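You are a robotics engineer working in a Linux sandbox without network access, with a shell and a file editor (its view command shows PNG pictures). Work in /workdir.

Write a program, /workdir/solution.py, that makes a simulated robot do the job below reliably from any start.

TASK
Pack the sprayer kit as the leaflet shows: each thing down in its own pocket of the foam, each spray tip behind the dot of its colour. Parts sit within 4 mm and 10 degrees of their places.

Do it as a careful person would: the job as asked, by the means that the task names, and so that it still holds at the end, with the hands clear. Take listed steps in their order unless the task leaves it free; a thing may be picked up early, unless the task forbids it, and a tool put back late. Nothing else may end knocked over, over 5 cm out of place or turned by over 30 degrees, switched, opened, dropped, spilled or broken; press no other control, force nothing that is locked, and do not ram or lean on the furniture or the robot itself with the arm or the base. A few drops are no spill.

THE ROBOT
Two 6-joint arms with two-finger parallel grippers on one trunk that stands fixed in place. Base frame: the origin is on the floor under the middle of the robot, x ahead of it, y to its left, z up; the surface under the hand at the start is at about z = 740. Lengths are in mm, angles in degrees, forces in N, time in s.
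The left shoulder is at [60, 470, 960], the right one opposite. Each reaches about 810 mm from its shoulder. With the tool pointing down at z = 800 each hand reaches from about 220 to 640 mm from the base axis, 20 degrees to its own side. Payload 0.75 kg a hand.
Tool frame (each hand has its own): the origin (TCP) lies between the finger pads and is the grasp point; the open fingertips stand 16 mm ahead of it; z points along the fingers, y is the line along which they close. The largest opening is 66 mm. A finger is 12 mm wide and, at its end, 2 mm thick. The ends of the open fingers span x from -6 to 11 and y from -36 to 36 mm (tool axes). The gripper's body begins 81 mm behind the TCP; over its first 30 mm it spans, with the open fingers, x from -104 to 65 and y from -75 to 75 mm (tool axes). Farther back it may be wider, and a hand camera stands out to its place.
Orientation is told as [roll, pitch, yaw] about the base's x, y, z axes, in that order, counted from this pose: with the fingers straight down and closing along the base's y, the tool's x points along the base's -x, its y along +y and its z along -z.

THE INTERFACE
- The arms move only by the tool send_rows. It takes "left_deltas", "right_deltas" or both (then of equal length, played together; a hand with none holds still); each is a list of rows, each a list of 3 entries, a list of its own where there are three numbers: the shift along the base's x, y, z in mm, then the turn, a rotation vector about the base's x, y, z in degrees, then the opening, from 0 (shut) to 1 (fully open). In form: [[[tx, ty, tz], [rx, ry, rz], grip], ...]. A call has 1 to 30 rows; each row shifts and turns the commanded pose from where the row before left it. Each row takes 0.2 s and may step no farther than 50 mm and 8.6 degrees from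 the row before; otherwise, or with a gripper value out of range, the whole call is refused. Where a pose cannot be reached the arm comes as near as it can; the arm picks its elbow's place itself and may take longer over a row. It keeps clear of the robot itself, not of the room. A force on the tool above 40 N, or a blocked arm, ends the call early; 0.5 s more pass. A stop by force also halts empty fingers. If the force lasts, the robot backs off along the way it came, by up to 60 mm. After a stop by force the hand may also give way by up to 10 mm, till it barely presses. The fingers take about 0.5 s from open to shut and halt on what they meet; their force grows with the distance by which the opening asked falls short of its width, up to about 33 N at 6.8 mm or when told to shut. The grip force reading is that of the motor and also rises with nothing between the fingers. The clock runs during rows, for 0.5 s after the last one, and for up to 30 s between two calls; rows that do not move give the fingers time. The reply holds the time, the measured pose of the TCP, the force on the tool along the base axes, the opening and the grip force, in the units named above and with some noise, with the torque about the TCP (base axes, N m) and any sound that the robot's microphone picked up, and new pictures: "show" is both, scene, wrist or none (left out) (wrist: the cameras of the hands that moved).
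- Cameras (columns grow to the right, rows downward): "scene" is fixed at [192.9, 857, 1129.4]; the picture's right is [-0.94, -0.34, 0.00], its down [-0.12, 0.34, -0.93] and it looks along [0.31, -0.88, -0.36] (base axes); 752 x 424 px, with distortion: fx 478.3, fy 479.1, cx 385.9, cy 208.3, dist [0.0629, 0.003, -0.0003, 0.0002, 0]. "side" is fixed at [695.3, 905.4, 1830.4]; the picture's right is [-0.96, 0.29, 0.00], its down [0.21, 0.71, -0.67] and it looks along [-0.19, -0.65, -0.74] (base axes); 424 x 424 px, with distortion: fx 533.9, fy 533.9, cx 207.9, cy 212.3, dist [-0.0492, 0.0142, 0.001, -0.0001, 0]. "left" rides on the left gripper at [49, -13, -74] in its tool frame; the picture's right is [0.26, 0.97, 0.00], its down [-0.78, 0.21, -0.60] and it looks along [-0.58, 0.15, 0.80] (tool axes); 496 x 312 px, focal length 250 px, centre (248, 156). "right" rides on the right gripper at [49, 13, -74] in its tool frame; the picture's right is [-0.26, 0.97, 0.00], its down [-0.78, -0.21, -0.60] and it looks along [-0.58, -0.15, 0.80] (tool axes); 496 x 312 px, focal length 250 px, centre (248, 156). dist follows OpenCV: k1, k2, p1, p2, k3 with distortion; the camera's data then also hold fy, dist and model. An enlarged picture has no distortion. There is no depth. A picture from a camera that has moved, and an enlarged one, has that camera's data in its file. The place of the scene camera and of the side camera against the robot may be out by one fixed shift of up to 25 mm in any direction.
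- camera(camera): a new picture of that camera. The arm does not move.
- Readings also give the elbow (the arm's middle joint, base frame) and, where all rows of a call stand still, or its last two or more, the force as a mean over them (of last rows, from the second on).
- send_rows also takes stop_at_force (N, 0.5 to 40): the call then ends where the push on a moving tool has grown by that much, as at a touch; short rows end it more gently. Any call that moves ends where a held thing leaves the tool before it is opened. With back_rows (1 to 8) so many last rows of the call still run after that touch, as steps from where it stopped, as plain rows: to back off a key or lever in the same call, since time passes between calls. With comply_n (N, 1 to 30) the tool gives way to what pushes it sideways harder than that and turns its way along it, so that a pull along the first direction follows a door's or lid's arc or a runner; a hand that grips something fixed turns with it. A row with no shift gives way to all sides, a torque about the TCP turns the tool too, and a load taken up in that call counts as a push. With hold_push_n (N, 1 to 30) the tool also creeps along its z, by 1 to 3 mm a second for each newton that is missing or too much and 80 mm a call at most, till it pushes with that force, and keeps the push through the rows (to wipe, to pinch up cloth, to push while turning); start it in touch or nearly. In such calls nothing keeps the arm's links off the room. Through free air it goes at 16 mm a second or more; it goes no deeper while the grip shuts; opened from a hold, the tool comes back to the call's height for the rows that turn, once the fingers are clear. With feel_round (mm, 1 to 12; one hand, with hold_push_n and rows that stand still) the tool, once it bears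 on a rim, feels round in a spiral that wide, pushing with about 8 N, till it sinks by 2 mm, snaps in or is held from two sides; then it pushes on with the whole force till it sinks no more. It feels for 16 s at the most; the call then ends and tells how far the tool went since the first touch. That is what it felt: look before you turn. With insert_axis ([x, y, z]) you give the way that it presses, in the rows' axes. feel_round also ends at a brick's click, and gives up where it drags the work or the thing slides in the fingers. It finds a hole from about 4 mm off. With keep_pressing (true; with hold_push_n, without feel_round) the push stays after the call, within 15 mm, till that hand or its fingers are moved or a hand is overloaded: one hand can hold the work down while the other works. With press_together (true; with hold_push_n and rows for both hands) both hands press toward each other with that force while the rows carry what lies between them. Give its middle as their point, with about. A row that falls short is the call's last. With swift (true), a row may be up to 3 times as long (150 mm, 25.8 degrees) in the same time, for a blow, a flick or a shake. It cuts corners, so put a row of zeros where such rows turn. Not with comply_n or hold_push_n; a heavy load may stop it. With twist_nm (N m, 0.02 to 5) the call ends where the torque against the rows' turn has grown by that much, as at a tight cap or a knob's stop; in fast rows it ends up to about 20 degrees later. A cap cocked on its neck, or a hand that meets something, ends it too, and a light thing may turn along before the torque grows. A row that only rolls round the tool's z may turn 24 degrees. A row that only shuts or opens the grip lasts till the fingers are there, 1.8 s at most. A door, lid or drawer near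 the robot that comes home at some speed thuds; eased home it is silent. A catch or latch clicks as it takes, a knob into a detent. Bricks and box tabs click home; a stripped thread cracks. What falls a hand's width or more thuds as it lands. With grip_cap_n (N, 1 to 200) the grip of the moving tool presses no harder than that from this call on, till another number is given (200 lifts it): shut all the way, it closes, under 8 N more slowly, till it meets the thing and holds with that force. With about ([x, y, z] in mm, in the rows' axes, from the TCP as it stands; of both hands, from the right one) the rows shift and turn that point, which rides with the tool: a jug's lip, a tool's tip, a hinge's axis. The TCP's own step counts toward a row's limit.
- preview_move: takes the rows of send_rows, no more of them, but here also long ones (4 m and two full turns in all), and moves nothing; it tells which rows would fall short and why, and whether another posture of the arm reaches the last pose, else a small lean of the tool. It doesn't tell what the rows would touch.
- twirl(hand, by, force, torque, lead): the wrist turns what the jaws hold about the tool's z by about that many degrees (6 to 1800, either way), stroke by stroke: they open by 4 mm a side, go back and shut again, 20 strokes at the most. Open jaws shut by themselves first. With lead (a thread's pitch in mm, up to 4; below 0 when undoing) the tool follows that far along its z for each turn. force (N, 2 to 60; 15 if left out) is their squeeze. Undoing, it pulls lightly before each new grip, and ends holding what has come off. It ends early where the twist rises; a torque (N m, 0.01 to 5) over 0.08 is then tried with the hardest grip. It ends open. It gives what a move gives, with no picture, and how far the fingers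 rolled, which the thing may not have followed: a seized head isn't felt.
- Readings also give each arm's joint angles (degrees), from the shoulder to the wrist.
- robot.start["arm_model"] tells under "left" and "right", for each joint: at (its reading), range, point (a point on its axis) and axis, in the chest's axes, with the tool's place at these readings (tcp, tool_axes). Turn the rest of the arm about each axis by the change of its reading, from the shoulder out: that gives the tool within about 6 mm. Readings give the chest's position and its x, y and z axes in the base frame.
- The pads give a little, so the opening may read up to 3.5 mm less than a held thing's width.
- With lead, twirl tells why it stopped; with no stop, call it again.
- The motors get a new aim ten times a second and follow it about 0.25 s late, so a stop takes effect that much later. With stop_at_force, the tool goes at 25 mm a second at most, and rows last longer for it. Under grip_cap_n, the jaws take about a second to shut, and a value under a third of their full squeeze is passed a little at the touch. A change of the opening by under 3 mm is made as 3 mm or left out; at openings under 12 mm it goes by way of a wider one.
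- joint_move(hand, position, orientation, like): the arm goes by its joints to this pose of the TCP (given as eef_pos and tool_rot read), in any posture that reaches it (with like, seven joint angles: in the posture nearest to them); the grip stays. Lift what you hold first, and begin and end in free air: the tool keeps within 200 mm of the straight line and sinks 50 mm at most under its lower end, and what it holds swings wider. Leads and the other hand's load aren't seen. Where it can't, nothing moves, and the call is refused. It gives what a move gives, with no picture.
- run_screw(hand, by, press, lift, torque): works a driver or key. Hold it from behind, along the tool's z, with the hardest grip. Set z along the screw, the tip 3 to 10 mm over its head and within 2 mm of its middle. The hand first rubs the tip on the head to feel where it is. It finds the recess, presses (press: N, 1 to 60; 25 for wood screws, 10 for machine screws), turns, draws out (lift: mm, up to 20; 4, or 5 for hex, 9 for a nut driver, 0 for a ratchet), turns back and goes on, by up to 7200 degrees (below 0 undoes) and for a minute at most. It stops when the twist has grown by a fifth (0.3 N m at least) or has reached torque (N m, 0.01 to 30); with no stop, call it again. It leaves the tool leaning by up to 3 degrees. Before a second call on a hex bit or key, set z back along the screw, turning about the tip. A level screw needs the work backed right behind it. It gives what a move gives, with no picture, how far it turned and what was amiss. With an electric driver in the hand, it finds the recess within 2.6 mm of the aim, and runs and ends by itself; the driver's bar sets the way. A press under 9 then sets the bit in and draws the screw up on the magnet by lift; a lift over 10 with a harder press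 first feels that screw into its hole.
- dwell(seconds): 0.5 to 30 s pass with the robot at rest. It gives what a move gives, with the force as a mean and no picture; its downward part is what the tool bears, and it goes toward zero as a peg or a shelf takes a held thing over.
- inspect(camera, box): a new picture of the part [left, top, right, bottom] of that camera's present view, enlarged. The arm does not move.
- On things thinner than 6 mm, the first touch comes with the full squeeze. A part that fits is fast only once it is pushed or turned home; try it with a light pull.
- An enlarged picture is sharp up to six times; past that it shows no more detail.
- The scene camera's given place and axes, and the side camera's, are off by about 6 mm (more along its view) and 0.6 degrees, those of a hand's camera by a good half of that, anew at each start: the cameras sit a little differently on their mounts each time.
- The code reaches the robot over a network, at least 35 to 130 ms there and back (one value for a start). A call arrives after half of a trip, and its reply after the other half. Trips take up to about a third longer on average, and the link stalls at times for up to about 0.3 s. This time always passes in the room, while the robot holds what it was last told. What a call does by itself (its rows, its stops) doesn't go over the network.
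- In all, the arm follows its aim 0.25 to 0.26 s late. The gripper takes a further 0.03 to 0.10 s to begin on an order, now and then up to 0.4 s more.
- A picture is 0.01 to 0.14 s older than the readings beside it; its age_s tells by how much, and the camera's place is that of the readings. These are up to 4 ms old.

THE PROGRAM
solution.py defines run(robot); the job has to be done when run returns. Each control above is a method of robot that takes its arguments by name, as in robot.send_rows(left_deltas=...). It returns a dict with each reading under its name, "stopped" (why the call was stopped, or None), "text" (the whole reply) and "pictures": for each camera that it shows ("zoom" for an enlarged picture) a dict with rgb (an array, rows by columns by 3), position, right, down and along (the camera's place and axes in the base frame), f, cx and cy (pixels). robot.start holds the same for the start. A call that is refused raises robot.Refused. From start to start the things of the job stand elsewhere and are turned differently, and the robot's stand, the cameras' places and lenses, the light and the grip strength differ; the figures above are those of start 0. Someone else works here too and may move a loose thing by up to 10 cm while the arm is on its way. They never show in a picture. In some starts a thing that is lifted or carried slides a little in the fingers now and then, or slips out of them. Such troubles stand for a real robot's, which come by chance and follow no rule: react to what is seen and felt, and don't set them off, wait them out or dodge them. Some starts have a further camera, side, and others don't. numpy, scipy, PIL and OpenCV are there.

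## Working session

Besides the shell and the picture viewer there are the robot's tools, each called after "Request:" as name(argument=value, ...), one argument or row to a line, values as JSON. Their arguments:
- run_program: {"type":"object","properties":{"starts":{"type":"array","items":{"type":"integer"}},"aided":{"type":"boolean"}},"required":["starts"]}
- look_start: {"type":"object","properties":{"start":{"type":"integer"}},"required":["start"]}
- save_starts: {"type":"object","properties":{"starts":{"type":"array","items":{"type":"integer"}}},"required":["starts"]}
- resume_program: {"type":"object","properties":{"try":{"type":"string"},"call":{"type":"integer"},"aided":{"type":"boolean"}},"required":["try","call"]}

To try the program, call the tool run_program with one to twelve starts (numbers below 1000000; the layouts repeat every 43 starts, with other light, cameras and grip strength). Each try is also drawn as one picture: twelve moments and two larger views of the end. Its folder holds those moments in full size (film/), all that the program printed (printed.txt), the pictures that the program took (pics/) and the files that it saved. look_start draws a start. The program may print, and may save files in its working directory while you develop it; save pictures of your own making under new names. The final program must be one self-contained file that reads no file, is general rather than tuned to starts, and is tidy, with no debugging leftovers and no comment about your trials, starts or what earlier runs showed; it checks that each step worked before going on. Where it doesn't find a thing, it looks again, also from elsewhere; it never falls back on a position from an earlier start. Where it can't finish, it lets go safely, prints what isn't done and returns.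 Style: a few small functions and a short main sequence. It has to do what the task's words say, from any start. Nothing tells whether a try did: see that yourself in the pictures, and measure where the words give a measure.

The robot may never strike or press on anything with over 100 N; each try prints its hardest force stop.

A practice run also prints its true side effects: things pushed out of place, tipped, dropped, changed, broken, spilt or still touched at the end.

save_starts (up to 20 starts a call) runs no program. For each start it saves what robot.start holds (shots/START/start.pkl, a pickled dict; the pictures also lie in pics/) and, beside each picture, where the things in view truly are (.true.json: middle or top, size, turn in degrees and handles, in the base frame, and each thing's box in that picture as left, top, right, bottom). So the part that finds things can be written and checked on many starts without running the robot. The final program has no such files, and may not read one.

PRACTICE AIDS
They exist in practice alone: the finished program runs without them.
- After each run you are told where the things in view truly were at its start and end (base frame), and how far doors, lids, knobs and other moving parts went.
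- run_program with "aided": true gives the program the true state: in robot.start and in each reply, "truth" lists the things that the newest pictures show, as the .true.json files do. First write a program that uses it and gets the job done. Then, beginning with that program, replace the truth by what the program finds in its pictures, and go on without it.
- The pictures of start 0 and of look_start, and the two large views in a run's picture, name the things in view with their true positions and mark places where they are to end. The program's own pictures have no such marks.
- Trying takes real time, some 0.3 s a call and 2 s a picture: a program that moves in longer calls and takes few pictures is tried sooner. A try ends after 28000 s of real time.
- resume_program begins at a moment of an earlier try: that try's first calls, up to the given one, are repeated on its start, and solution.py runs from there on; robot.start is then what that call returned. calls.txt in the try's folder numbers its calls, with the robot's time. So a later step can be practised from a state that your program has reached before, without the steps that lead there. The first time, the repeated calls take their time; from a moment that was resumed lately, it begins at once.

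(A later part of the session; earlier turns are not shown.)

```bash
cd /workdir && ls && wc -l dev/m*.py && cat build.sh && cat dev/m0*.py dev/m1*.py
```

```text
build.sh
dev
mont.py
old
pics
runs
shots
solution.py
start0
tmp
   62 dev/m0_head.py
  133 dev/m1_arm.py
  114 dev/m2_shapes.py
  169 dev/m3_kit.py
  168 dev/m4_vision.py
   75 dev/m5_motion.py
  253 dev/m6_bench.py
   81 dev/m7_find.py
  143 dev/m8_plan.py
  283 dev/m9_work.py
 1481 total
#!/bin/bash
# build.sh [extra files...]: modules + extras -> solution.py
cd /workdir; cat dev/m[0-9]_*.py "$@" > solution.py; python3 -c "import solution" 
"""Pack the sprayer kit as its leaflet shows. Lengths are in mm, angles in degrees."""
import functools
import itertools

import cv2
import numpy as np
from scipy.optimize import least_squares
from scipy.spatial import ConvexHull
from scipy.spatial.transform import Rotation

TABLE = 740.0
UP = np.array([0.0, 0.0, 1.0])
inv, norm = np.linalg.inv, np.linalg.norm


class Trouble(Exception):
    """A step did not work."""


# ---------------------------------------------------------------- poses, as 4 x 4 matrices

def pose(shift=(0, 0, 0), turn=(0, 0, 0)):
    """The pose with this origin and this rotation vector."""
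    m = np.eye(4)
    m[:3, :3], m[:3, 3] = cv2.Rodrigues(np.radians(np.array(turn, float)))[0], shift
    return m


def turn_of(m):
    return Rotation.from_matrix(m[..., :3, :3]).as_rotvec(degrees=True)


def tilt(m):
    """How far the z axis of a pose leans from the vertical."""
    return np.degrees(np.arccos(np.clip(m[..., 2, 2], -1, 1)))


def spin(degrees):
    return pose(turn=(0, 0, degrees))


def about(point, turn):
    return pose(point, turn) @ pose(-np.array(point))


def raised(m, height):
    return pose((0, 0, height)) @ m


def carry(m, points):
    """The points, given in the frame m, in the frame that m is given in."""
    return np.asarray(points, float) @ m[..., :3, :3].swapaxes(-1, -2) + m[..., None, :3, 3]


def unit(v):
    return v / np.maximum(norm(v, axis=-1, keepdims=True), 1e-9)


def grid(*axes):
    """All combinations of the values on these axes."""
    return np.stack(np.meshgrid(*axes, indexing="ij"), -1).astype(float)


# ---------------------------------------------------------------- the arms

SHOULDER = {"left": np.array([60.0, 470, 960]), "right": np.array([60.0, -470, 960])}
UPPER_ARM, FOREARM, HAND = np.array([60.0, 0, 300]), 300.0, 199.7
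FINGERS_DOWN = pose(turn=(0, 180, 0))
OPEN = 66.0


def tool_pose(side, q):
    """Forward kinematics."""
    upper = pose(SHOULDER[side], (0, 0, q[0])) @ pose(turn=(0, q[1], 0))
    fore = upper @ pose(UPPER_ARM, (0, q[2], 0)) @ spin(q[3])
    return fore @ pose((0, 0, FOREARM), (0, q[4], 0)) @ pose((0, 0, HAND), (0, 0, q[5]))


def joints_for(side, tool):
    """Inverse kinematics for one pose or many; NaN where the arm is too short."""
    x, y, z = np.moveaxis(tool[..., :3, 3] - HAND * tool[..., :3, 2] - SHOULDER[side], -1, 0)
    a, crook = norm(UPPER_ARM), np.arctan2(UPPER_ARM[0], UPPER_ARM[2])
    with np.errstate(invalid="ignore"):
        bend = np.arccos((x * x + y * y + z * z - a * a - FOREARM ** 2) / (2 * a * FOREARM))
    waist = np.arctan2(y, x)
    lean = np.arctan2(np.hypot(x, y), z) - np.arctan2(FOREARM * np.sin(bend), a + FOREARM * np.cos(bend))
    c, s, cw, sw = np.cos(lean + bend), np.sin(lean + bend), np.cos(waist), np.sin(waist)
    fore = np.moveaxis(np.array([[c * cw, c * sw, -s], [-sw, cw, 0 * c], [s * cw, s * sw, c]]), (0, 1), (-2, -1))
    w = fore @ tool[..., :3, :3]
    wrist = (np.arctan2(w[..., 1, 2], w[..., 0, 2]), np.arccos(np.clip(w[..., 2, 2], -1, 1)),
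             np.arctan2(w[..., 2, 1], -w[..., 2, 0]))
    return np.degrees(np.stack([waist, lean - crook, bend + crook, *wrist], -1))


def joint_path(start, end, arch, shares):
    """Joint angles along the way; arch leans the shoulder back in between, which lifts the hand."""
    return start + np.outer(shares, end - start) + arch * np.outer(np.sin(np.pi * shares) ** 0.7, [0, -1, 0, 0, 1, 0])


def camera_pose(picture):
    axes = np.array([picture["right"], picture["down"], picture["along"]]).T
    return pose(picture["position"], Rotation.from_matrix(axes).as_rotvec(degrees=True))


class Arm:
    """One arm under closed-loop control of its joints.

    The motors' aim has to lead each joint by its sag and, while it moves, by its friction.
    The true arm differs from its readings by constant errors, which calibration finds."""

    FRICTION = np.array([0.1, 0.9, 0.44, 0.17, 0.3, 0.15])
    CLOSE_ENOUGH = np.array([0.04, 0.05, 0.06, 0.15, 0.12, 0.3])

    def __init__(self, robot, side):
        self.robot, self.side = robot, side
        self.read(robot.start)
        self.mount = inv(tool_pose(side, self.q)) @ camera_pose(robot.start["pictures"][side])
        self.set_errors(np.zeros(17))
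        self.aim, self.sag, self.opening, self.load = self.q, np.zeros(6), OPEN, None
        self.table_colour = 255 * TABLE_GREEN

    def set_errors(self, errors):
        """Six joint offsets, the shift and turn of the lens, the shift and tilt of the arm's foot."""
        self.offsets, self.lens = errors[:6], self.mount @ pose(errors[6:9], errors[9:12])
        self.foot = pose(errors[12:15]) @ about(SHOULDER[self.side], (*errors[15:], 0))

    def read(self, reply):
        turn = Rotation.from_euler("xyz", reply[self.side + "_tool_rot"], degrees=True).as_rotvec(degrees=True)
        self.q = joints_for(self.side, pose(reply[self.side + "_eef_pos"], turn) @ FINGERS_DOWN)
        self.width = reply[self.side + "_width"]

    @property
    def tool(self):
        return self.tool_at(self.q)

    def tool_at(self, q):
        return self.foot @ tool_pose(self.side, q + self.offsets)

    def joints(self, tool):
        return joints_for(self.side, inv(self.foot) @ tool) - self.offsets

    def strain(self, tool):
        """A cost that rises toward the joints' limits and the singular postures."""
        low, high = np.array([-120, -70, 32, -110, 8, -170]), np.array([120, 66, 168, 110, 118, 170])
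        q = self.joints(tool)
        room = np.nan_to_num(np.minimum(q - low, high - q), nan=-99)
        return (np.maximum(1 - room / [10, 10, 25, 40, 25, 15], 0) ** 2 * 5 + 1000 * (room < 0)).sum(-1)

    def send(self, aims, **options):
        """Play these motor aims, one row each unless the step is too long for one."""
        if np.isnan(aims).any():
            raise Trouble(f"the {self.side} arm is at full stretch")
        rows, last = [], tool_pose(self.side, self.aim)
        for aim in aims:
            this = tool_pose(self.side, aim)
            shift, turn = (this - last)[:3, 3], turn_of(this @ inv(last))
            n = int(max(norm(shift) / 48, norm(turn) / 8.4)) + 1
            rows += [[(shift / n).tolist(), (turn / n).round(6).tolist(), self.opening / OPEN]] * n
            last = this
        for first in range(0, len(rows), 30):
            reply = self.robot.send_rows(**{self.side + "_deltas": rows[first:first + 30]}, **options)
            self.read(reply)
            if reply["stopped"]:
                self.aim = self.q
                raise Trouble(f"the {self.side} arm was stopped: {reply['stopped']}")
        self.aim = aims[-1]

    def step(self, target, arch=0):
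        """One smooth move of the joints, arched upward if asked; what it falls short by corrects the next one."""
        if np.isnan(target).any():
            raise Trouble(f"the {self.side} arm cannot reach that far")
        way = target - self.q
        push = np.sign(way) * (abs(way) > self.CLOSE_ENOUGH)
        n = int(np.sqrt(np.max(abs(way) * [1, 1, 1, 0.6, 0.6, 0.4]) + 2 * arch) * 2.5) + 1
        shares = 0.5 - 0.5 * np.cos(np.minimum(np.arange(1, n + 2) / n, 1) * np.pi)
        self.send(joint_path(self.q, target, arch, shares) + self.sag + push * self.FRICTION)
        self.sag = self.sag + (target - self.q) * np.where(abs(way) > 2, 1, 0.4 * abs(push))

    def nudge(self, shift, rows=1):
        """Shift the aim without turning it, which is the arm's steadiest small move."""
        shift = (tool_pose(self.side, self.joints(pose(shift) @ self.tool)) - tool_pose(self.side, self.q))[:3, 3]
        aim = tool_pose(self.side, self.aim)
        self.send([joints_for(self.side, pose(shift * share) @ aim) for share in np.arange(1, rows + 1) / rows])

    def set_opening(self, opening, **options):
        self.opening = float(np.clip(opening, 0, OPEN))
        self.send([self.aim] * 3, **options)

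    def jump(self, q):
        """Let the robot find its own way to these angles; after it, the aim is known exactly."""
        tool = tool_pose(self.side, q)
        angles = Rotation.from_matrix((tool @ FINGERS_DOWN)[:3, :3]).as_euler("xyz", degrees=True)
        self.read(self.robot.joint_move(hand=self.side, position=tool[:3, 3].tolist(), orientation=angles.tolist()))
        self.aim, self.sag = q, q - self.q
```

```bash
cd /workdir && cat dev/m2*.py dev/m3*.py
```

```text
# ---------------------------------------------------------------- shapes

# Weights on red, green and blue whose sum drops from a thing of that colour to what lies around it.
CONTRAST = {"red": (1, -1, 0), "orange": (1, -0.3, -0.7), "yellow": (0.8, 0.2, -1), "green": (0, 0.9, -1.5),
            "blue": (-0.6, -0.4, 1), "purple": (0.5, -1, 0.5), "white": (0.9, -0.8, 0.5), "grey": (0.9, -1, 0.5),
            "black": (0.65, -1.3, 0.45), "light": (0.33, 0.34, 0.33), "dark": (-0.33, -0.34, -0.33)}
# Hue, its tolerance, and the ranges of saturation and value, with the table's green taken as TABLE_GREEN.
TABLE_GREEN = np.array([72, 108, 86], np.float32) / 255
SHADES = {"table": (143, 22, 0.18, 0.55, 0.1, 0.8), "red": (-3, 17, 0.4, 1, 0.15, 9), "orange": (28, 13, 0.42, 1, 0.3, 9),
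          "yellow": (54, 12, 0.5, 1, 0.25, 9), "green": (117, 18, 0.44, 1, 0.15, 9), "blue": (207, 25, 0.3, 1, 0.12, 9),
          "purple": (270, 32, 0.18, 1, 0.2, 9), "white": (0, 180, 0, 0.18, 0.5, 9), "grey": (0, 180, 0, 0.17, 0.24, 0.8),
          "black": (0, 180, 0, 0.22, 0, 0.36), "foam": (0, 180, 0, 0.2, 0.08, 0.55)}


class Solid:
    """A convex body of one colour."""

    def __init__(self, colour, points):
        hull = ConvexHull(points)
        self.colour, self.points = colour, hull.points[hull.vertices]
        self.planes, self.facets = np.unique(hull.equations.round(4), axis=0), hull.points[hull.simplices]
        self.cloud = np.vstack([self.points, self.skin(np.ptp(self.points, axis=0).max() / 12)])

    def entry(self, eye, points, margin=0.0):
        """Where the rays from the eye (0) through the points (1) enter the body; infinite if they miss it."""
        rate = (points - eye) @ self.planes[:, :3].T
        with np.errstate(divide="ignore", invalid="ignore"):
            t = (margin - self.planes[:, 3] - self.planes[:, :3] @ eye) / rate
        enter, leave = np.where(rate < 0, t, 0).max(1), np.where(rate >= 0, t, np.inf).min(1)
        return np.where(enter < leave, enter, np.inf)

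    def skin(self, spacing):
        """Points all over the surface, about this far apart."""
        n = int(norm(self.facets - np.roll(self.facets, 1, 1), axis=2).max() / spacing) + 2
        shares = np.array([(a, b, n - a - b) for a in range(n + 1) for b in range(n + 1 - a)]) / n
        points = np.vstack([self.points, *(shares @ self.facets)])
        return points[np.unique((points / spacing).round(), axis=0, return_index=True)[1]]


class Mark:
    """The outline of a flat patch, anticlockwise as seen from the side that it faces."""

    def __init__(self, colour, points, facing=UP):
        self.colour, self.points, self.facing = colour, np.array(points, float), np.array(facing, float)


def ring(radius, z, x=0.0, y=0.0, n=40):
    a = np.arange(n) * 2 * np.pi / n
    return np.c_[x + radius * np.cos(a), y + radius * np.sin(a), np.full(n, z)]


def lathe(*profile):
    """Points of a body of revolution about z, from (radius, z) pairs."""
    return np.vstack([ring(r, z) for r, z in profile])


def rectangle(x0, x1, y0, y1, z):
    return np.array([(x0, y0, z), (x1, y0, z), (x1, y1, z), (x0, y1, z)], float)


def block(x0, x1, y0, y1, z0, z1, round_by=0.0):
    """Points of a box with rounded edges."""
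    low, high = np.array([x0, y0, z0]) + round_by, np.array([x1, y1, z1]) - round_by
    ways = unit(np.array(list(itertools.product((1e-6, 1), repeat=3))[1:]))
    return np.vstack([np.where(np.array(s) > 0, high, low) + round_by * ways * s
                      for s in itertools.product((-1, 1), repeat=3)])


def oval(a, b, z, power):
    """Between an ellipse (power 1) and a rectangle (power 0)."""
    circle = ring(1, 0, n=32)
    return np.sign(circle) * abs(circle) ** power * [a, b, 0] + [0, 0, z]


def along_x(points, z, y=0.0):
    """Lay a shape down so that its z axis runs along x."""
    return carry(pose((0, y, z), (0, 90, 0)), points)


def along_y(points, z, x=0.0):
    return carry(pose((x, 0, z), (-90, 0, 0)), points)


def sample(outline, spacing):
    """Points along a closed outline, and its direction at each."""
    edges = np.roll(outline, -1, 0) - outline
    lengths = norm(edges, axis=1)
    ends = np.cumsum(lengths)
    at = np.arange(spacing / 2, ends[-1], min(spacing, ends[-1] / 10))
    i = np.searchsorted(ends, at)
    return outline[i] + edges[i] * (1 - (ends[i] - at) / lengths[i])[:, None], unit(edges[i])


FINGERTIP = 16.5
FINGER = Solid("black", np.vstack([rectangle(-w, w, inner, outer, z) for w, inner, outer, z in (
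    (6, 0, 2.5, FINGERTIP), (24, 2.5, 21, -40), (28, 3, 24, -50), (20, 3, 25, -81))]))
FINGER_SKIN = FINGER.skin(6)
HAND_SKIN = np.vstack([Solid("black", points).skin(16) for points in (
    block(-17, 17, -75, 75, -100, -81), block(-45, 32, -32, 32, -135, -100), block(25, 65, -28, 28, -100, -72),
    np.vstack([rectangle(-104, -45, -21, 21, -105), rectangle(-124, -45, -21, 21, -145)]),
    block(-28, 28, -28, 28, -230, -135))])


def fingers(tool, opening):
    """The two fingers, as (pose, solid) pairs."""
    return [(tool @ spin(a) @ pose((0, opening / 2, 0)), FINGER) for a in (0, 180)]


def finger_skin(opening):
    """Points all over both fingers, in the tool's frame; for one opening or many."""
    one = FINGER_SKIN + np.multiply.outer(opening, [[0, 0.5, 0]])
    return np.concatenate([one, one * [1, -1, 1]], -2)


# ---------------------------------------------------------------- the kit

FOAM, RIM = 37.0, 64.0
TIP_COLOURS, TIPS_X, DOTS_Y = ("red", "green", "grey"), (94, 124, 154), -36.5
SAME = np.eye(4)
ANY_SPIN = [spin(a) for a in range(0, 360, 15)]
UPRIGHT, ROLLED, TOPPLED, FLIPPED = (0, 0, 0), (90, 0, 0), (0, 90, 0), (0, 180, 0)


class Thing:
    """Something rigid. rests are the turns in which it can lie, the usual one first. Its pose is None until found."""

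    def __init__(self, name, solids, grips=(), marks=(), twins=(SAME,), rests=(UPRIGHT,), spacing=1.5):
        self.name, self.solids, self.grips, self.marks = name, solids, grips, list(marks)
        self.twins, self.spacing, self.pose = np.array(twins), spacing, None
        self.points = np.vstack([solid.points for solid in solids])
        self.skin = np.vstack([solid.skin(8) for solid in solids])
        self.middle = (self.points.min(0) + self.points.max(0)) / 2
        self.radius = norm(self.points - self.middle, axis=1).max()
        turned = [pose(turn=turn) @ pose(-self.middle) for turn in rests]
        self.rests = [raised(m, -carry(m, self.points)[:, 2].min()) for m in turned]

    @property
    def place(self):
        return carry(self.pose, [self.middle])[0]


class Part(Thing):
    """A thing to pack. seat is its place in the box; twins are the turns that leave it the same."""

    def __init__(self, name, seat, *shape, squeeze=200, **more):
        super().__init__(name, *shape, **more)
        self.seat, self.squeeze = pose(seat), squeeze
        self.last_place, self.doubtful = np.array([450, 0, TABLE]), False

    def lose(self, message):
        self.last_place, self.pose = self.place, None
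        raise Trouble(f"the {self.name} {message}")


class Grip:
    """A pose of the tool in a thing's frame, the thing's width there, and how unwelcome it is."""

    def __init__(self, tool, width, cost=0.0):
        self.tool, self.width, self.cost = tool, width, cost


def pinches(point, width, depth, yaws, cost=0.0, steepest=50):
    """Grips that close on this point at every pitch; the fingertips end depth below it."""
    grips = []
    for yaw, pitch in itertools.product(yaws, range(-steepest, steepest + 1, 5)):
        bite = max((depth - 6 * abs(np.sin(np.radians(pitch)))) / np.cos(np.radians(pitch)), 1.5)
        tool = pose(point) @ spin(yaw) @ pose(turn=(0, 180 + pitch, 0)) @ pose((0, 0, bite - FINGERTIP))
        grips.append(Grip(tool, width, cost))
    return grips


def turned_about(height, turn, grips):
    """These grips, turned about the point at this height in a thing."""
    return [Grip(about((0, 0, height), turn) @ grip.tool, grip.width, grip.cost) for grip in grips]


def either_end(height, grips):
    return grips + turned_about(height / 2, FLIPPED, grips)


def sprayer():
    bars = [block(-92.8, -57.5, -92.6, 35, 7, 47, 3), block(-16.5, -2.2, -82, 35, 7, 47, 3),
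            block(-80, -12, -92.6, -72.5, 7, 47, 3), block(-80, -8, 12.5, 35, 7, 47, 3)]
    rear = np.vstack([oval(24.5, 31, -111, 0.8), oval(26.4, 32.8, -109, 0.8), oval(26.4, 32.8, 4, 0.8)])
    front = np.vstack([oval(24.8, 31.2, 4, 0.8), oval(24.7, 30, 110.6, 0.8)])
    body = [along_x(rear, 27, 59.2), along_x(front, 27, 59.2), along_y(lathe((14, 20), (14, 35)), 27, 60)]
    screws = [Mark("dark", ring(3, 47, x, y)) for x, y in ((-82.7, 19), (-9.3, 19.2), (-82.7, -81.5), (-12.8, -81.4))]
    grips = [grip for y in (-5, -25, -45) for grip in pinches((-9.4, y, 37), 14.3, 9, (90, 270), -0.3 * y)]
    return Part("sprayer", (-49.85, 23.3, 10), [Solid("white", points) for points in body + bars], grips, screws,
                rests=[(2.7, 0, 0)], spacing=3)


def bottle(x):
    solids = [Solid("white", block(-22.1, 22.1, -49.2, 31.3, 0, 44.3, 5.8)),
              Solid("blue", along_y(lathe((14.2, 31.3), (14.2, 49)), 22.1))]
    return Part("bottle", (x, -27.8, 15), solids, pinches((0, -6, 32), 44.2, 9, (90, 270)),
                rests=[UPRIGHT, ROLLED], spacing=2.5)


def hank():
    cable = np.vstack([oval(33.5 - inset, 12 - inset, z, 0.81) for inset, z in ((2, 0), (0, 2), (0, 16.4), (2, 18.3))])
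    solids = [Solid("black", cable), Solid("white", block(-10, 10, -12, 12, 0, 17.9))]
    return Part("cable hank", (85, -103, 29), solids, pinches((0, 0, 12), 24, 5, (0, 180)),
                [Mark("light", rectangle(-10, 10, -12, 12, 17.9))], twins=[SAME, spin(180)])


def battery():
    solids = [Solid("purple", along_x(lathe((8.1, -32.5), (9, -31.6), (9, 19)), 9)),
              Solid("red", along_x(lathe((9, 19), (9, 31.6), (8.1, 32.5)), 9))]
    return Part("battery", (-8, -103, 28), solids, pinches((0, 0, 9), 18, 4.5, (0, 180)),
                twins=[about((0, 0, 9), (roll, 0, 0)) for roll in (0, -12, 12, -24, 24)])


def brush():
    solids = [Solid("orange", block(-45, 21.8, -6.1, 6.1, 0, 16.1, 2.7)),
              Solid("white", block(21.8, 45.1, -5.1, 5.1, 1.2, 15.2, 2))]
    from_the_side = turned_about(8, (-90, 0, 0), pinches((-2, 0, 9), 16.1, 5, (0, 180)))
    return Part("brush", (-110, -103, 30), solids, pinches((-2, 0, 11), 12.2, 5, (0, 180)) + from_the_side,
                rests=[UPRIGHT, ROLLED, (0, -90, 0)])


def adaptor():
    grips = pinches((0, 0, 32), 25.8, 10, (90,)) + pinches((0, 0, 32), 40, 10, (0,), 1)
    return Part("adaptor", (148, 28, 17), [Solid("black", block(-12.9, 12.9, -20, 20, 0, 42, 2.8))],
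                either_end(42, grips), [Mark("light", rectangle(-2.5, 2.5, -6.1, 6.1, 42))],
                twins=[SAME, spin(180)], rests=[UPRIGHT, TOPPLED, ROLLED, FLIPPED])


def cup():
    return Part("cup", (102, 30, 17), [Solid("blue", lathe((18.5, 0), (18.5, 42)))],
                either_end(42, pinches((0, 0, 31), 37, 9, (0,))), [Mark("dark", ring(16.9, 42))],
                twins=ANY_SPIN, rests=[UPRIGHT, TOPPLED, FLIPPED], squeeze=12)


def funnel():
    """Its last rest is no steady one: set down like that, it rocks upright."""
    solids = [Solid("yellow", lathe((25, 0), (25, 9.8), (6, 26))), Solid("yellow", lathe((6, 26), (5, 44)))]
    return Part("funnel", (125, 88, 18), solids, pinches((0, 0, 36), 11, 7, (0,), steepest=80),
                [Mark("dark", ring(3.8, 44))], twins=ANY_SPIN, rests=[UPRIGHT, (0, 120.3, 0), (0, 30, 0)], squeeze=15)


def tip(colour, x):
    return Part(f"{colour} tip", (x, -18, 24.5), [Solid(colour, lathe((8.95, 0), (8.95, 23.7), (5, 30.7)))],
                either_end(30.7, pinches((0, 0, 19), 17.9, 6, (0,))),
                [Mark("light", ring(5, 30.7)), Mark("dark", ring(1.55, 30.7))],
                twins=ANY_SPIN, rests=[UPRIGHT, TOPPLED, FLIPPED], spacing=1)


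def spare_filter(x):
    solids = [Solid("orange", lathe((7.9, 0), (8.7, 0.8), (8.7, 31.2), (7.9, 32)))]
    solids += [Solid("light", lathe((9, z), (9, z + 3.5))) for z in (2, 26.5)]
    return Part("filter", (x, -62, 24), solids, pinches((0, 0, 21), 18, 7, (0,)), spacing=1, rests=[UPRIGHT, TOPPLED],
                twins=ANY_SPIN + [about((0, 0, 16), FLIPPED) @ turn for turn in ANY_SPIN])


def pockets():
    """The pockets' outlines in the box's frame: x runs to the right as the leaflet shows it, y to the sprayer."""
    outlines = [[(-163.1, 49.1), (-144.3, 49.1), (-144.3, -70.3), (-50.5, -70.3), (-50.5, 49.1), (-6.3, 49.1),
                 (-6.3, 37.2), (26.3, 37.2), (26.3, 49.1), (63.4, 49.1), (63.4, 116.9), (-163.1, 116.9)]]
    outlines += [[(x - 23, -78), (x + 23, -78), (x + 23, 4), (x + 15.3, 4), (x + 15.3, 22.4), (x - 15.3, 22.4),
                  (x - 15.3, 4), (x - 23, 4)] for x in (-12, 50)]
    slots = [(-110, -103, 46, 7), (-8, -103, 33.5, 10), (85, -103, 35, 13), (148, 28, 14, 21)]
    holes = [(125, 88, 25.95), (102, 30, 19.45), (105, -62, 9.82), (145, -62, 9.82)] + [(x, -18, 9.82) for x in TIPS_X]
    return ([np.c_[outline, np.full(len(outline), FOAM)] for outline in outlines]
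            + [rectangle(x - a, x + a, y - b, y + b, FOAM) for x, y, a, b in slots]
            + [ring(r, FOAM, x, y) for x, y, r in holes])


def kit_box():
    walls = [block(-179, -176, -134, 134, 0, RIM), block(176, 179, -134, 134, 0, RIM),
             block(-179, 179, -134, -131, 0, RIM), block(-179, 179, 131, 134, 0, RIM)]
    solids = [Solid("foam", block(-176, 176, -131, 131, 0, FOAM))] + [Solid(None, wall) for wall in walls]
    marks = [Mark("dark", outline) for outline in pockets() + [rectangle(-176, 176, -130.9, 130.9, FOAM)]]
    spots = [(x, y, 0) for x in range(-150, 151, 30) for y in (-132.5, 132.5)]
    spots += [(x, y, 90) for y in range(-105, 106, 30) for x in (-177.5, 177.5)]
    grips = [grip for x, y, yaw in spots for grip in pinches((x, y, RIM - 8), 3, 8, (yaw, yaw + 180), steepest=30)]
    return Thing("box", solids, grips, marks + [Mark("light", rectangle(-179, 179, -134, 134, RIM))], spacing=4)


def board():
    return Thing("board", [Solid("grey", block(-110, 110, -52.5, 52.5, 0, 8))], spacing=4)
```

```bash
cd /workdir && cat dev/m4*.py dev/m5*.py
```

```text
# ---------------------------------------------------------------- fitting shapes to pictures

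class View:
    """A picture from a hand's camera. Its pose follows the arm's latest calibration."""

    def __init__(self, arm, picture):
        self.arm, self.opening, self.offset = arm, arm.width, SAME
        self.rgb = cv2.GaussianBlur(picture["rgb"].astype(np.float32), (0, 0), 0.7)
        self.size = np.array(self.rgb.shape[1::-1])
        self.focal, self.middle = picture["f"], np.array([picture["cx"], picture["cy"]]) - 0.5
        self.q = joints_for(arm.side, camera_pose(picture) @ inv(arm.mount))
        hue, saturation, value = cv2.split(cv2.cvtColor(self.rgb, cv2.COLOR_RGB2HSV))
        table = (abs(hue - 141) < 33) & (saturation > 0.2) & (saturation < 0.55) & (value > 40)
        if table.mean() > 0.03:
            arm.table_colour = np.median(self.rgb[table], 0)
        self.gain = TABLE_GREEN / arm.table_colour

    @property
    def tool(self):
        return self.offset @ self.arm.tool_at(self.q)

    @property
    def camera(self):
        return self.tool @ self.arm.lens

    def project(self, seen):
        """Pixels of points given in the camera's frame."""
        return seen[..., :2] / np.maximum(seen[..., 2:], 1) * self.focal + self.middle

    def colours(self, pixels):
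        pixels = pixels.astype(np.float32)
        return cv2.remap(self.rgb, pixels[..., 0], pixels[..., 1], cv2.INTER_LINEAR, borderMode=cv2.BORDER_REPLICATE)

    def overhead(self, image, size, height):
        """An image of this view laid on a level plane, in table cells of this size; 0 out of sight."""
        cell = np.array([[0, size, CORNER[0]], [size, 0, CORNER[1]], [0, 0, height], [0, 0, 1]])
        lens = np.array([[self.focal, 0, self.middle[0]], [0, self.focal, self.middle[1]], [0, 0, 1]])
        return cv2.warpPerspective(image.astype(np.float32), lens @ inv(self.camera)[:3] @ cell,
                                   np.ceil(SPAN[::-1] / size).astype(int), flags=cv2.INTER_LINEAR | cv2.WARP_INVERSE_MAP)

    def painted(self, colour):
        """Which pixels have this colour."""
        hue, tolerance, *ranges = SHADES[colour]
        hsv = cv2.cvtColor(self.rgb * self.gain, cv2.COLOR_RGB2HSV)
        within = (hsv[..., 1:] >= ranges[::2]) & (hsv[..., 1:] <= ranges[1::2])
        return within.all(2) & (abs((hsv[..., 0] - hue + 180) % 360 - 180) <= tolerance)

    def covered(self, bodies, grow=5):
        """Which pixels these (pose, solid) pairs take up."""
        mask, to_camera = np.zeros(self.rgb.shape[:2], np.uint8), inv(self.camera)
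        for place, solid in bodies:
            seen = carry(to_camera @ place, solid.cloud)
            if (seen[:, 2] > 4).any():
                outline = cv2.convexHull(self.project(seen[seen[:, 2] > 4]).clip(-3e4, 3e4).astype(np.int32))
                cv2.fillConvexPoly(mask, outline, 1)
        return cv2.dilate(mask, np.ones((grow, grow))) > 0

    def unblocked(self, bodies=()):
        return ~self.covered(fingers(self.tool, self.opening), 11) & ~self.covered(bodies, 3)


def visible_edges(model, at, view, others):
    """Points on the model's silhouette and marks that the view can show: (points, directions, contrasts)."""
    to_camera = inv(view.camera) @ at
    eye, found = inv(to_camera)[:3, 3], []
    for shape in [solid for solid in model.solids if solid.colour in CONTRAST] + model.marks:
        if isinstance(shape, Mark):
            if unit(eye - shape.points.mean(0)) @ shape.facing < 0.2:
                continue
            outline = shape.points
        else:
            pixels = view.project(carry(to_camera, shape.points)).astype(np.float32)
            outline = shape.points[cv2.convexHull(pixels, clockwise=True, returnPoints=False)[:, 0]]
        points, ways = sample(outline, model.spacing)
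        keep = np.ones(len(points), bool)
        for solid in model.solids:
            if isinstance(shape, Mark):
                keep &= solid.entry(eye, points, -0.5) > 1
            elif solid is not shape:
                keep &= solid.entry(eye, points, 0.15) > (1e9 if solid.colour == shape.colour else 1)
        found.append(np.c_[points, ways, np.tile(CONTRAST[shape.colour], (len(points), 1))][keep])
    found = np.vstack(found + [np.zeros((0, 9))])
    seen = carry(to_camera, found[:, :3])
    pixels = view.project(seen)
    found = found[(seen[:, 2] > 20) & (pixels > 3).all(1) & (pixels < view.size - 4).all(1)]
    for (place, solid), depth in [(f, 1e9) for f in fingers(view.tool, view.opening)] + [(o, 1) for o in others]:
        to_solid = inv(place) @ at
        found = found[solid.entry(carry(to_solid, [eye])[0], carry(to_solid, found[:, :3]), 0.8) > depth]
    return found[:, :3], found[:, 3:6], found[:, 6:]


def match_edges(model, at, view, others, reach):
    """Look across each visible edge, as far as reach, for its step in colour.

    Gives the edge points and, for each, the plane through the camera in which the step lies."""
    points, ways, contrasts = visible_edges(model, at, view, others)
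    if not len(points):
        return points, np.zeros((0, 4)), np.zeros(0)
    camera = view.camera
    seen = carry(inv(camera) @ at, points)
    pixels = view.project(seen)
    along = unit(view.project(carry(inv(camera) @ at, points + 0.1 * ways)) - pixels)
    out = along[:, ::-1] * [-1, 1]
    pixel = seen[:, 2] / view.focal
    span = np.maximum(reach / pixel, 2)[:, None]
    steps = np.arange(-int(span.max()) - 3, int(span.max()) + 4)
    line = pixels[:, None] + steps[:, None] * out[:, None]
    profile = sum(view.colours(line + side * along[:, None]) for side in (-1.5, 0, 1.5)) / 3
    level = (profile * contrasts[:, None]).sum(2)
    drop = (level[:, :-4] + level[:, 1:-3] - level[:, 3:-1] - level[:, 4:]) / 2
    slope = norm(profile[:, 1:-3] - profile[:, 3:-1], axis=2)
    strength = np.sqrt(np.maximum(drop, -0.3 * drop) * slope)
    steps, rows = steps[2:-2], np.arange(len(points))
    appeal = np.minimum(strength, 40 + strength / 4) * (1.5 - 0.5 * (steps / span) ** 2) * (abs(steps) <= span)
    if reach > 2:
        tint = (np.log(profile + 20) * contrasts[:, None]).sum(2)
        appeal *= np.clip(abs(tint[:, :-4] - tint[:, 4:]), 0.1, 1)
    best = np.clip(appeal.argmax(1), 1, len(steps) - 2)
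    a, b, c = (strength[rows, best + k] for k in (-1, 0, 1))
    hit = pixels + out * (steps[best] + np.clip(0.5 * (a - c) / np.minimum(a - 2 * b + c, -1e-6), -1, 1))[:, None]
    ray = np.c_[(hit - view.middle) / view.focal, np.ones(len(hit))]
    normal = unit(np.cross(ray, np.c_[along, np.zeros(len(hit))])) @ camera[:3, :3].T
    planes = np.c_[normal, -normal @ camera[:3, 3]]
    planes[b < 4] = np.nan
    return points, planes, pixel


class Fit:
    """The pose at which a model's edges agree best with some views.

    slack tells how far the guess may be out: three shifts and three turns, in a frame at the model's middle unless
    another is given. A seventh unknown is the glare that makes things look wider or thinner than they are.
    quality is the share of the visible edge points that lie on an edge in the pictures, count their number."""

    def __init__(self, model, guess, views, slack, reaches, others=(), frame=None, start=(0,) * 6):
        frame = pose(carry(guess, [model.middle])[0]) if frame is None else frame
        change, prior = np.append(start, 0.0), np.diag(1 / np.square([*slack, 0.5]))

        def changed():
            return frame @ pose(change[:3], change[3:6]) @ inv(frame) @ guess

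        for reach in reaches:
            points, planes, pixel = map(np.concatenate, zip(*(
                match_edges(model, changed(), view, others, reach) for view in views)))
            seen, ok = len(points), np.isfinite(planes[:, 0])
            points, planes, pixel, blur = points[ok], planes[ok], pixel[ok], np.hypot(0.12, 0.4 * pixel[ok])
            for tolerance in reach / np.array([2, 3, 4, 5]):
                placed, normal = carry(changed(), points), planes[:, :3] @ frame[:3, :3]
                miss = (placed * planes[:, :3]).sum(1) + planes[:, 3] + change[6] * pixel
                slopes = np.c_[normal, np.radians(np.cross(carry(inv(frame), placed) - change[:3], normal)), pixel]
                weight = 1 / (1 + (miss / np.maximum(tolerance, 2 * blur)) ** 2) ** 2 / blur ** 2
                weighted = slopes.T * weight * min(1, 40 / max(len(miss), 1))
                self.doubt = inv(weighted @ slopes + prior)
                change -= self.doubt @ (weighted @ miss + prior @ change)
        self.pose, self.count = changed(), int((abs(miss) < 3 * blur).sum())
        self.quality, self.change = self.count / max(seen, 20), change


def best_fit(model, guess, views, slack, others=(), frame=None):
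    """A fit from the guess or, if that is poor, from one of some starts scattered around it."""
    best = Fit(model, guess, views, slack, (4, 2, 1, 1), others, frame)
    for start in np.random.default_rng(0).normal(0, slack, (16, 6)) * np.linspace(0, 1.5, 16)[:, None]:
        if best.quality < 0.87:
            fit = Fit(model, guess, views, slack, (8, 5, 3, 2, 1), others, frame, start)
            best = fit if fit.quality > best.quality + 0.05 else best
    return best


# ---------------------------------------------------------------- moving among things

CORNER, SPAN = np.array([0.0, -850.0]), np.array([900.0, 1700.0])
WALL = 1500.0
STAND = Solid(None, block(-300, 172, -610, 610, 770, 835))


def table_cells(size):
    return grid(*(np.arange(low, low + span, size) for low, span in zip(CORNER, SPAN)))


class Terrain:
    """The height of everything over the table, in three layers that keep more and more distance."""

    CELL = 2.0

    def __init__(self, clutter, bodies):
        cells = table_cells(self.CELL)
        top = cv2.resize(clutter.astype(np.float32), cells.shape[1::-1], interpolation=cv2.INTER_NEAREST)
        for place, solid in bodies + [(SAME, STAND)]:
            corners = self.index(carry(place, solid.points))
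            patch = tuple(slice(low, high + 1) for low, high in zip(corners.min(0), corners.max(0)))
            under = np.c_[cells[patch].reshape(-1, 2), np.zeros(top[patch].size)]
            sky = carry(inv(place), [under.mean(0) + 1e6 * UP])[0]
            heights = 1e6 * (1 - solid.entry(sky, carry(inv(place), under)))
            top[patch] = np.maximum(top[patch], heights.reshape(top[patch].shape))
        self.layers = np.dstack([top] + [cv2.dilate(top, cv2.getStructuringElement(cv2.MORPH_ELLIPSE, (n, n))) + lift
                                         for n, lift in ((5, 0), (15, 10))])

    def index(self, points):
        return np.clip((points[..., :2] - CORNER) / self.CELL + 0.5, 0, SPAN / self.CELL - 1).astype(int)

    def depth(self, points):
        """How deep the deepest of each set of points lies in each layer."""
        at = self.index(points)
        return np.maximum(self.layers[at[..., 0], at[..., 1]] - points[..., 2:], 0).max(-2)

    def cost(self, tools, opening):
        """Large where the hand would hit something, small where it would come near."""
        tips = self.depth(carry(tools, finger_skin(opening)))
        return tips @ [20, 0.5, 0] + self.depth(carry(tools, HAND_SKIN)) @ [20, 2, 0.3]


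def pose_costs(arm, tools, terrain, opening):
    """The cost of holding each of these tool poses."""
    costs = arm.strain(tools)
    costs[costs < 1000] += terrain.cost(tools[costs < 1000], opening)
    return costs


def travel(arm, tool, terrain):
    """Go to a pose in free air, in an arch over what lies between."""
    target, shares = arm.joints(tool), np.linspace(0.02, 0.98, 30)
    if arm.strain(tool) >= 1000:
        raise Trouble(f"the {arm.side} arm cannot reach that far")

    def risk(arch):
        tools = np.array([arm.tool_at(q) for q in joint_path(arm.q, target, arch, shares)])
        points = np.vstack([finger_skin(arm.width), HAND_SKIN] + ([carry(arm.load.held, arm.load.skin)] if arm.load else []))
        return (terrain.depth(carry(tools, points) - 5 * UP) @ [10, 3, 1]).sum() + arch

    arm.step(target, min((0, 3, 6, 10, 16, 24, 34), key=risk))


VIEWS = np.array([spin(yaw) @ pose(turn=(0, 180 - lean, 0)) @ spin(roll)
                  for lean, yaw in [(0, 0)] + list(itertools.product((14, 28, 42), range(0, 360, 30)))
                  for roll in range(0, 360, 30)])


def viewpoints(arm, target, distance, terrain):
    """Tool poses from which the camera has the target between the fingertips, with their costs."""
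    tools = pose(target) @ VIEWS @ pose((0, 0, -distance), (-9, 0, 0)) @ inv(arm.lens)
    return tools, pose_costs(arm, tools, terrain, OPEN) + 30 * (1 + VIEWS[:, 2, 2])
```

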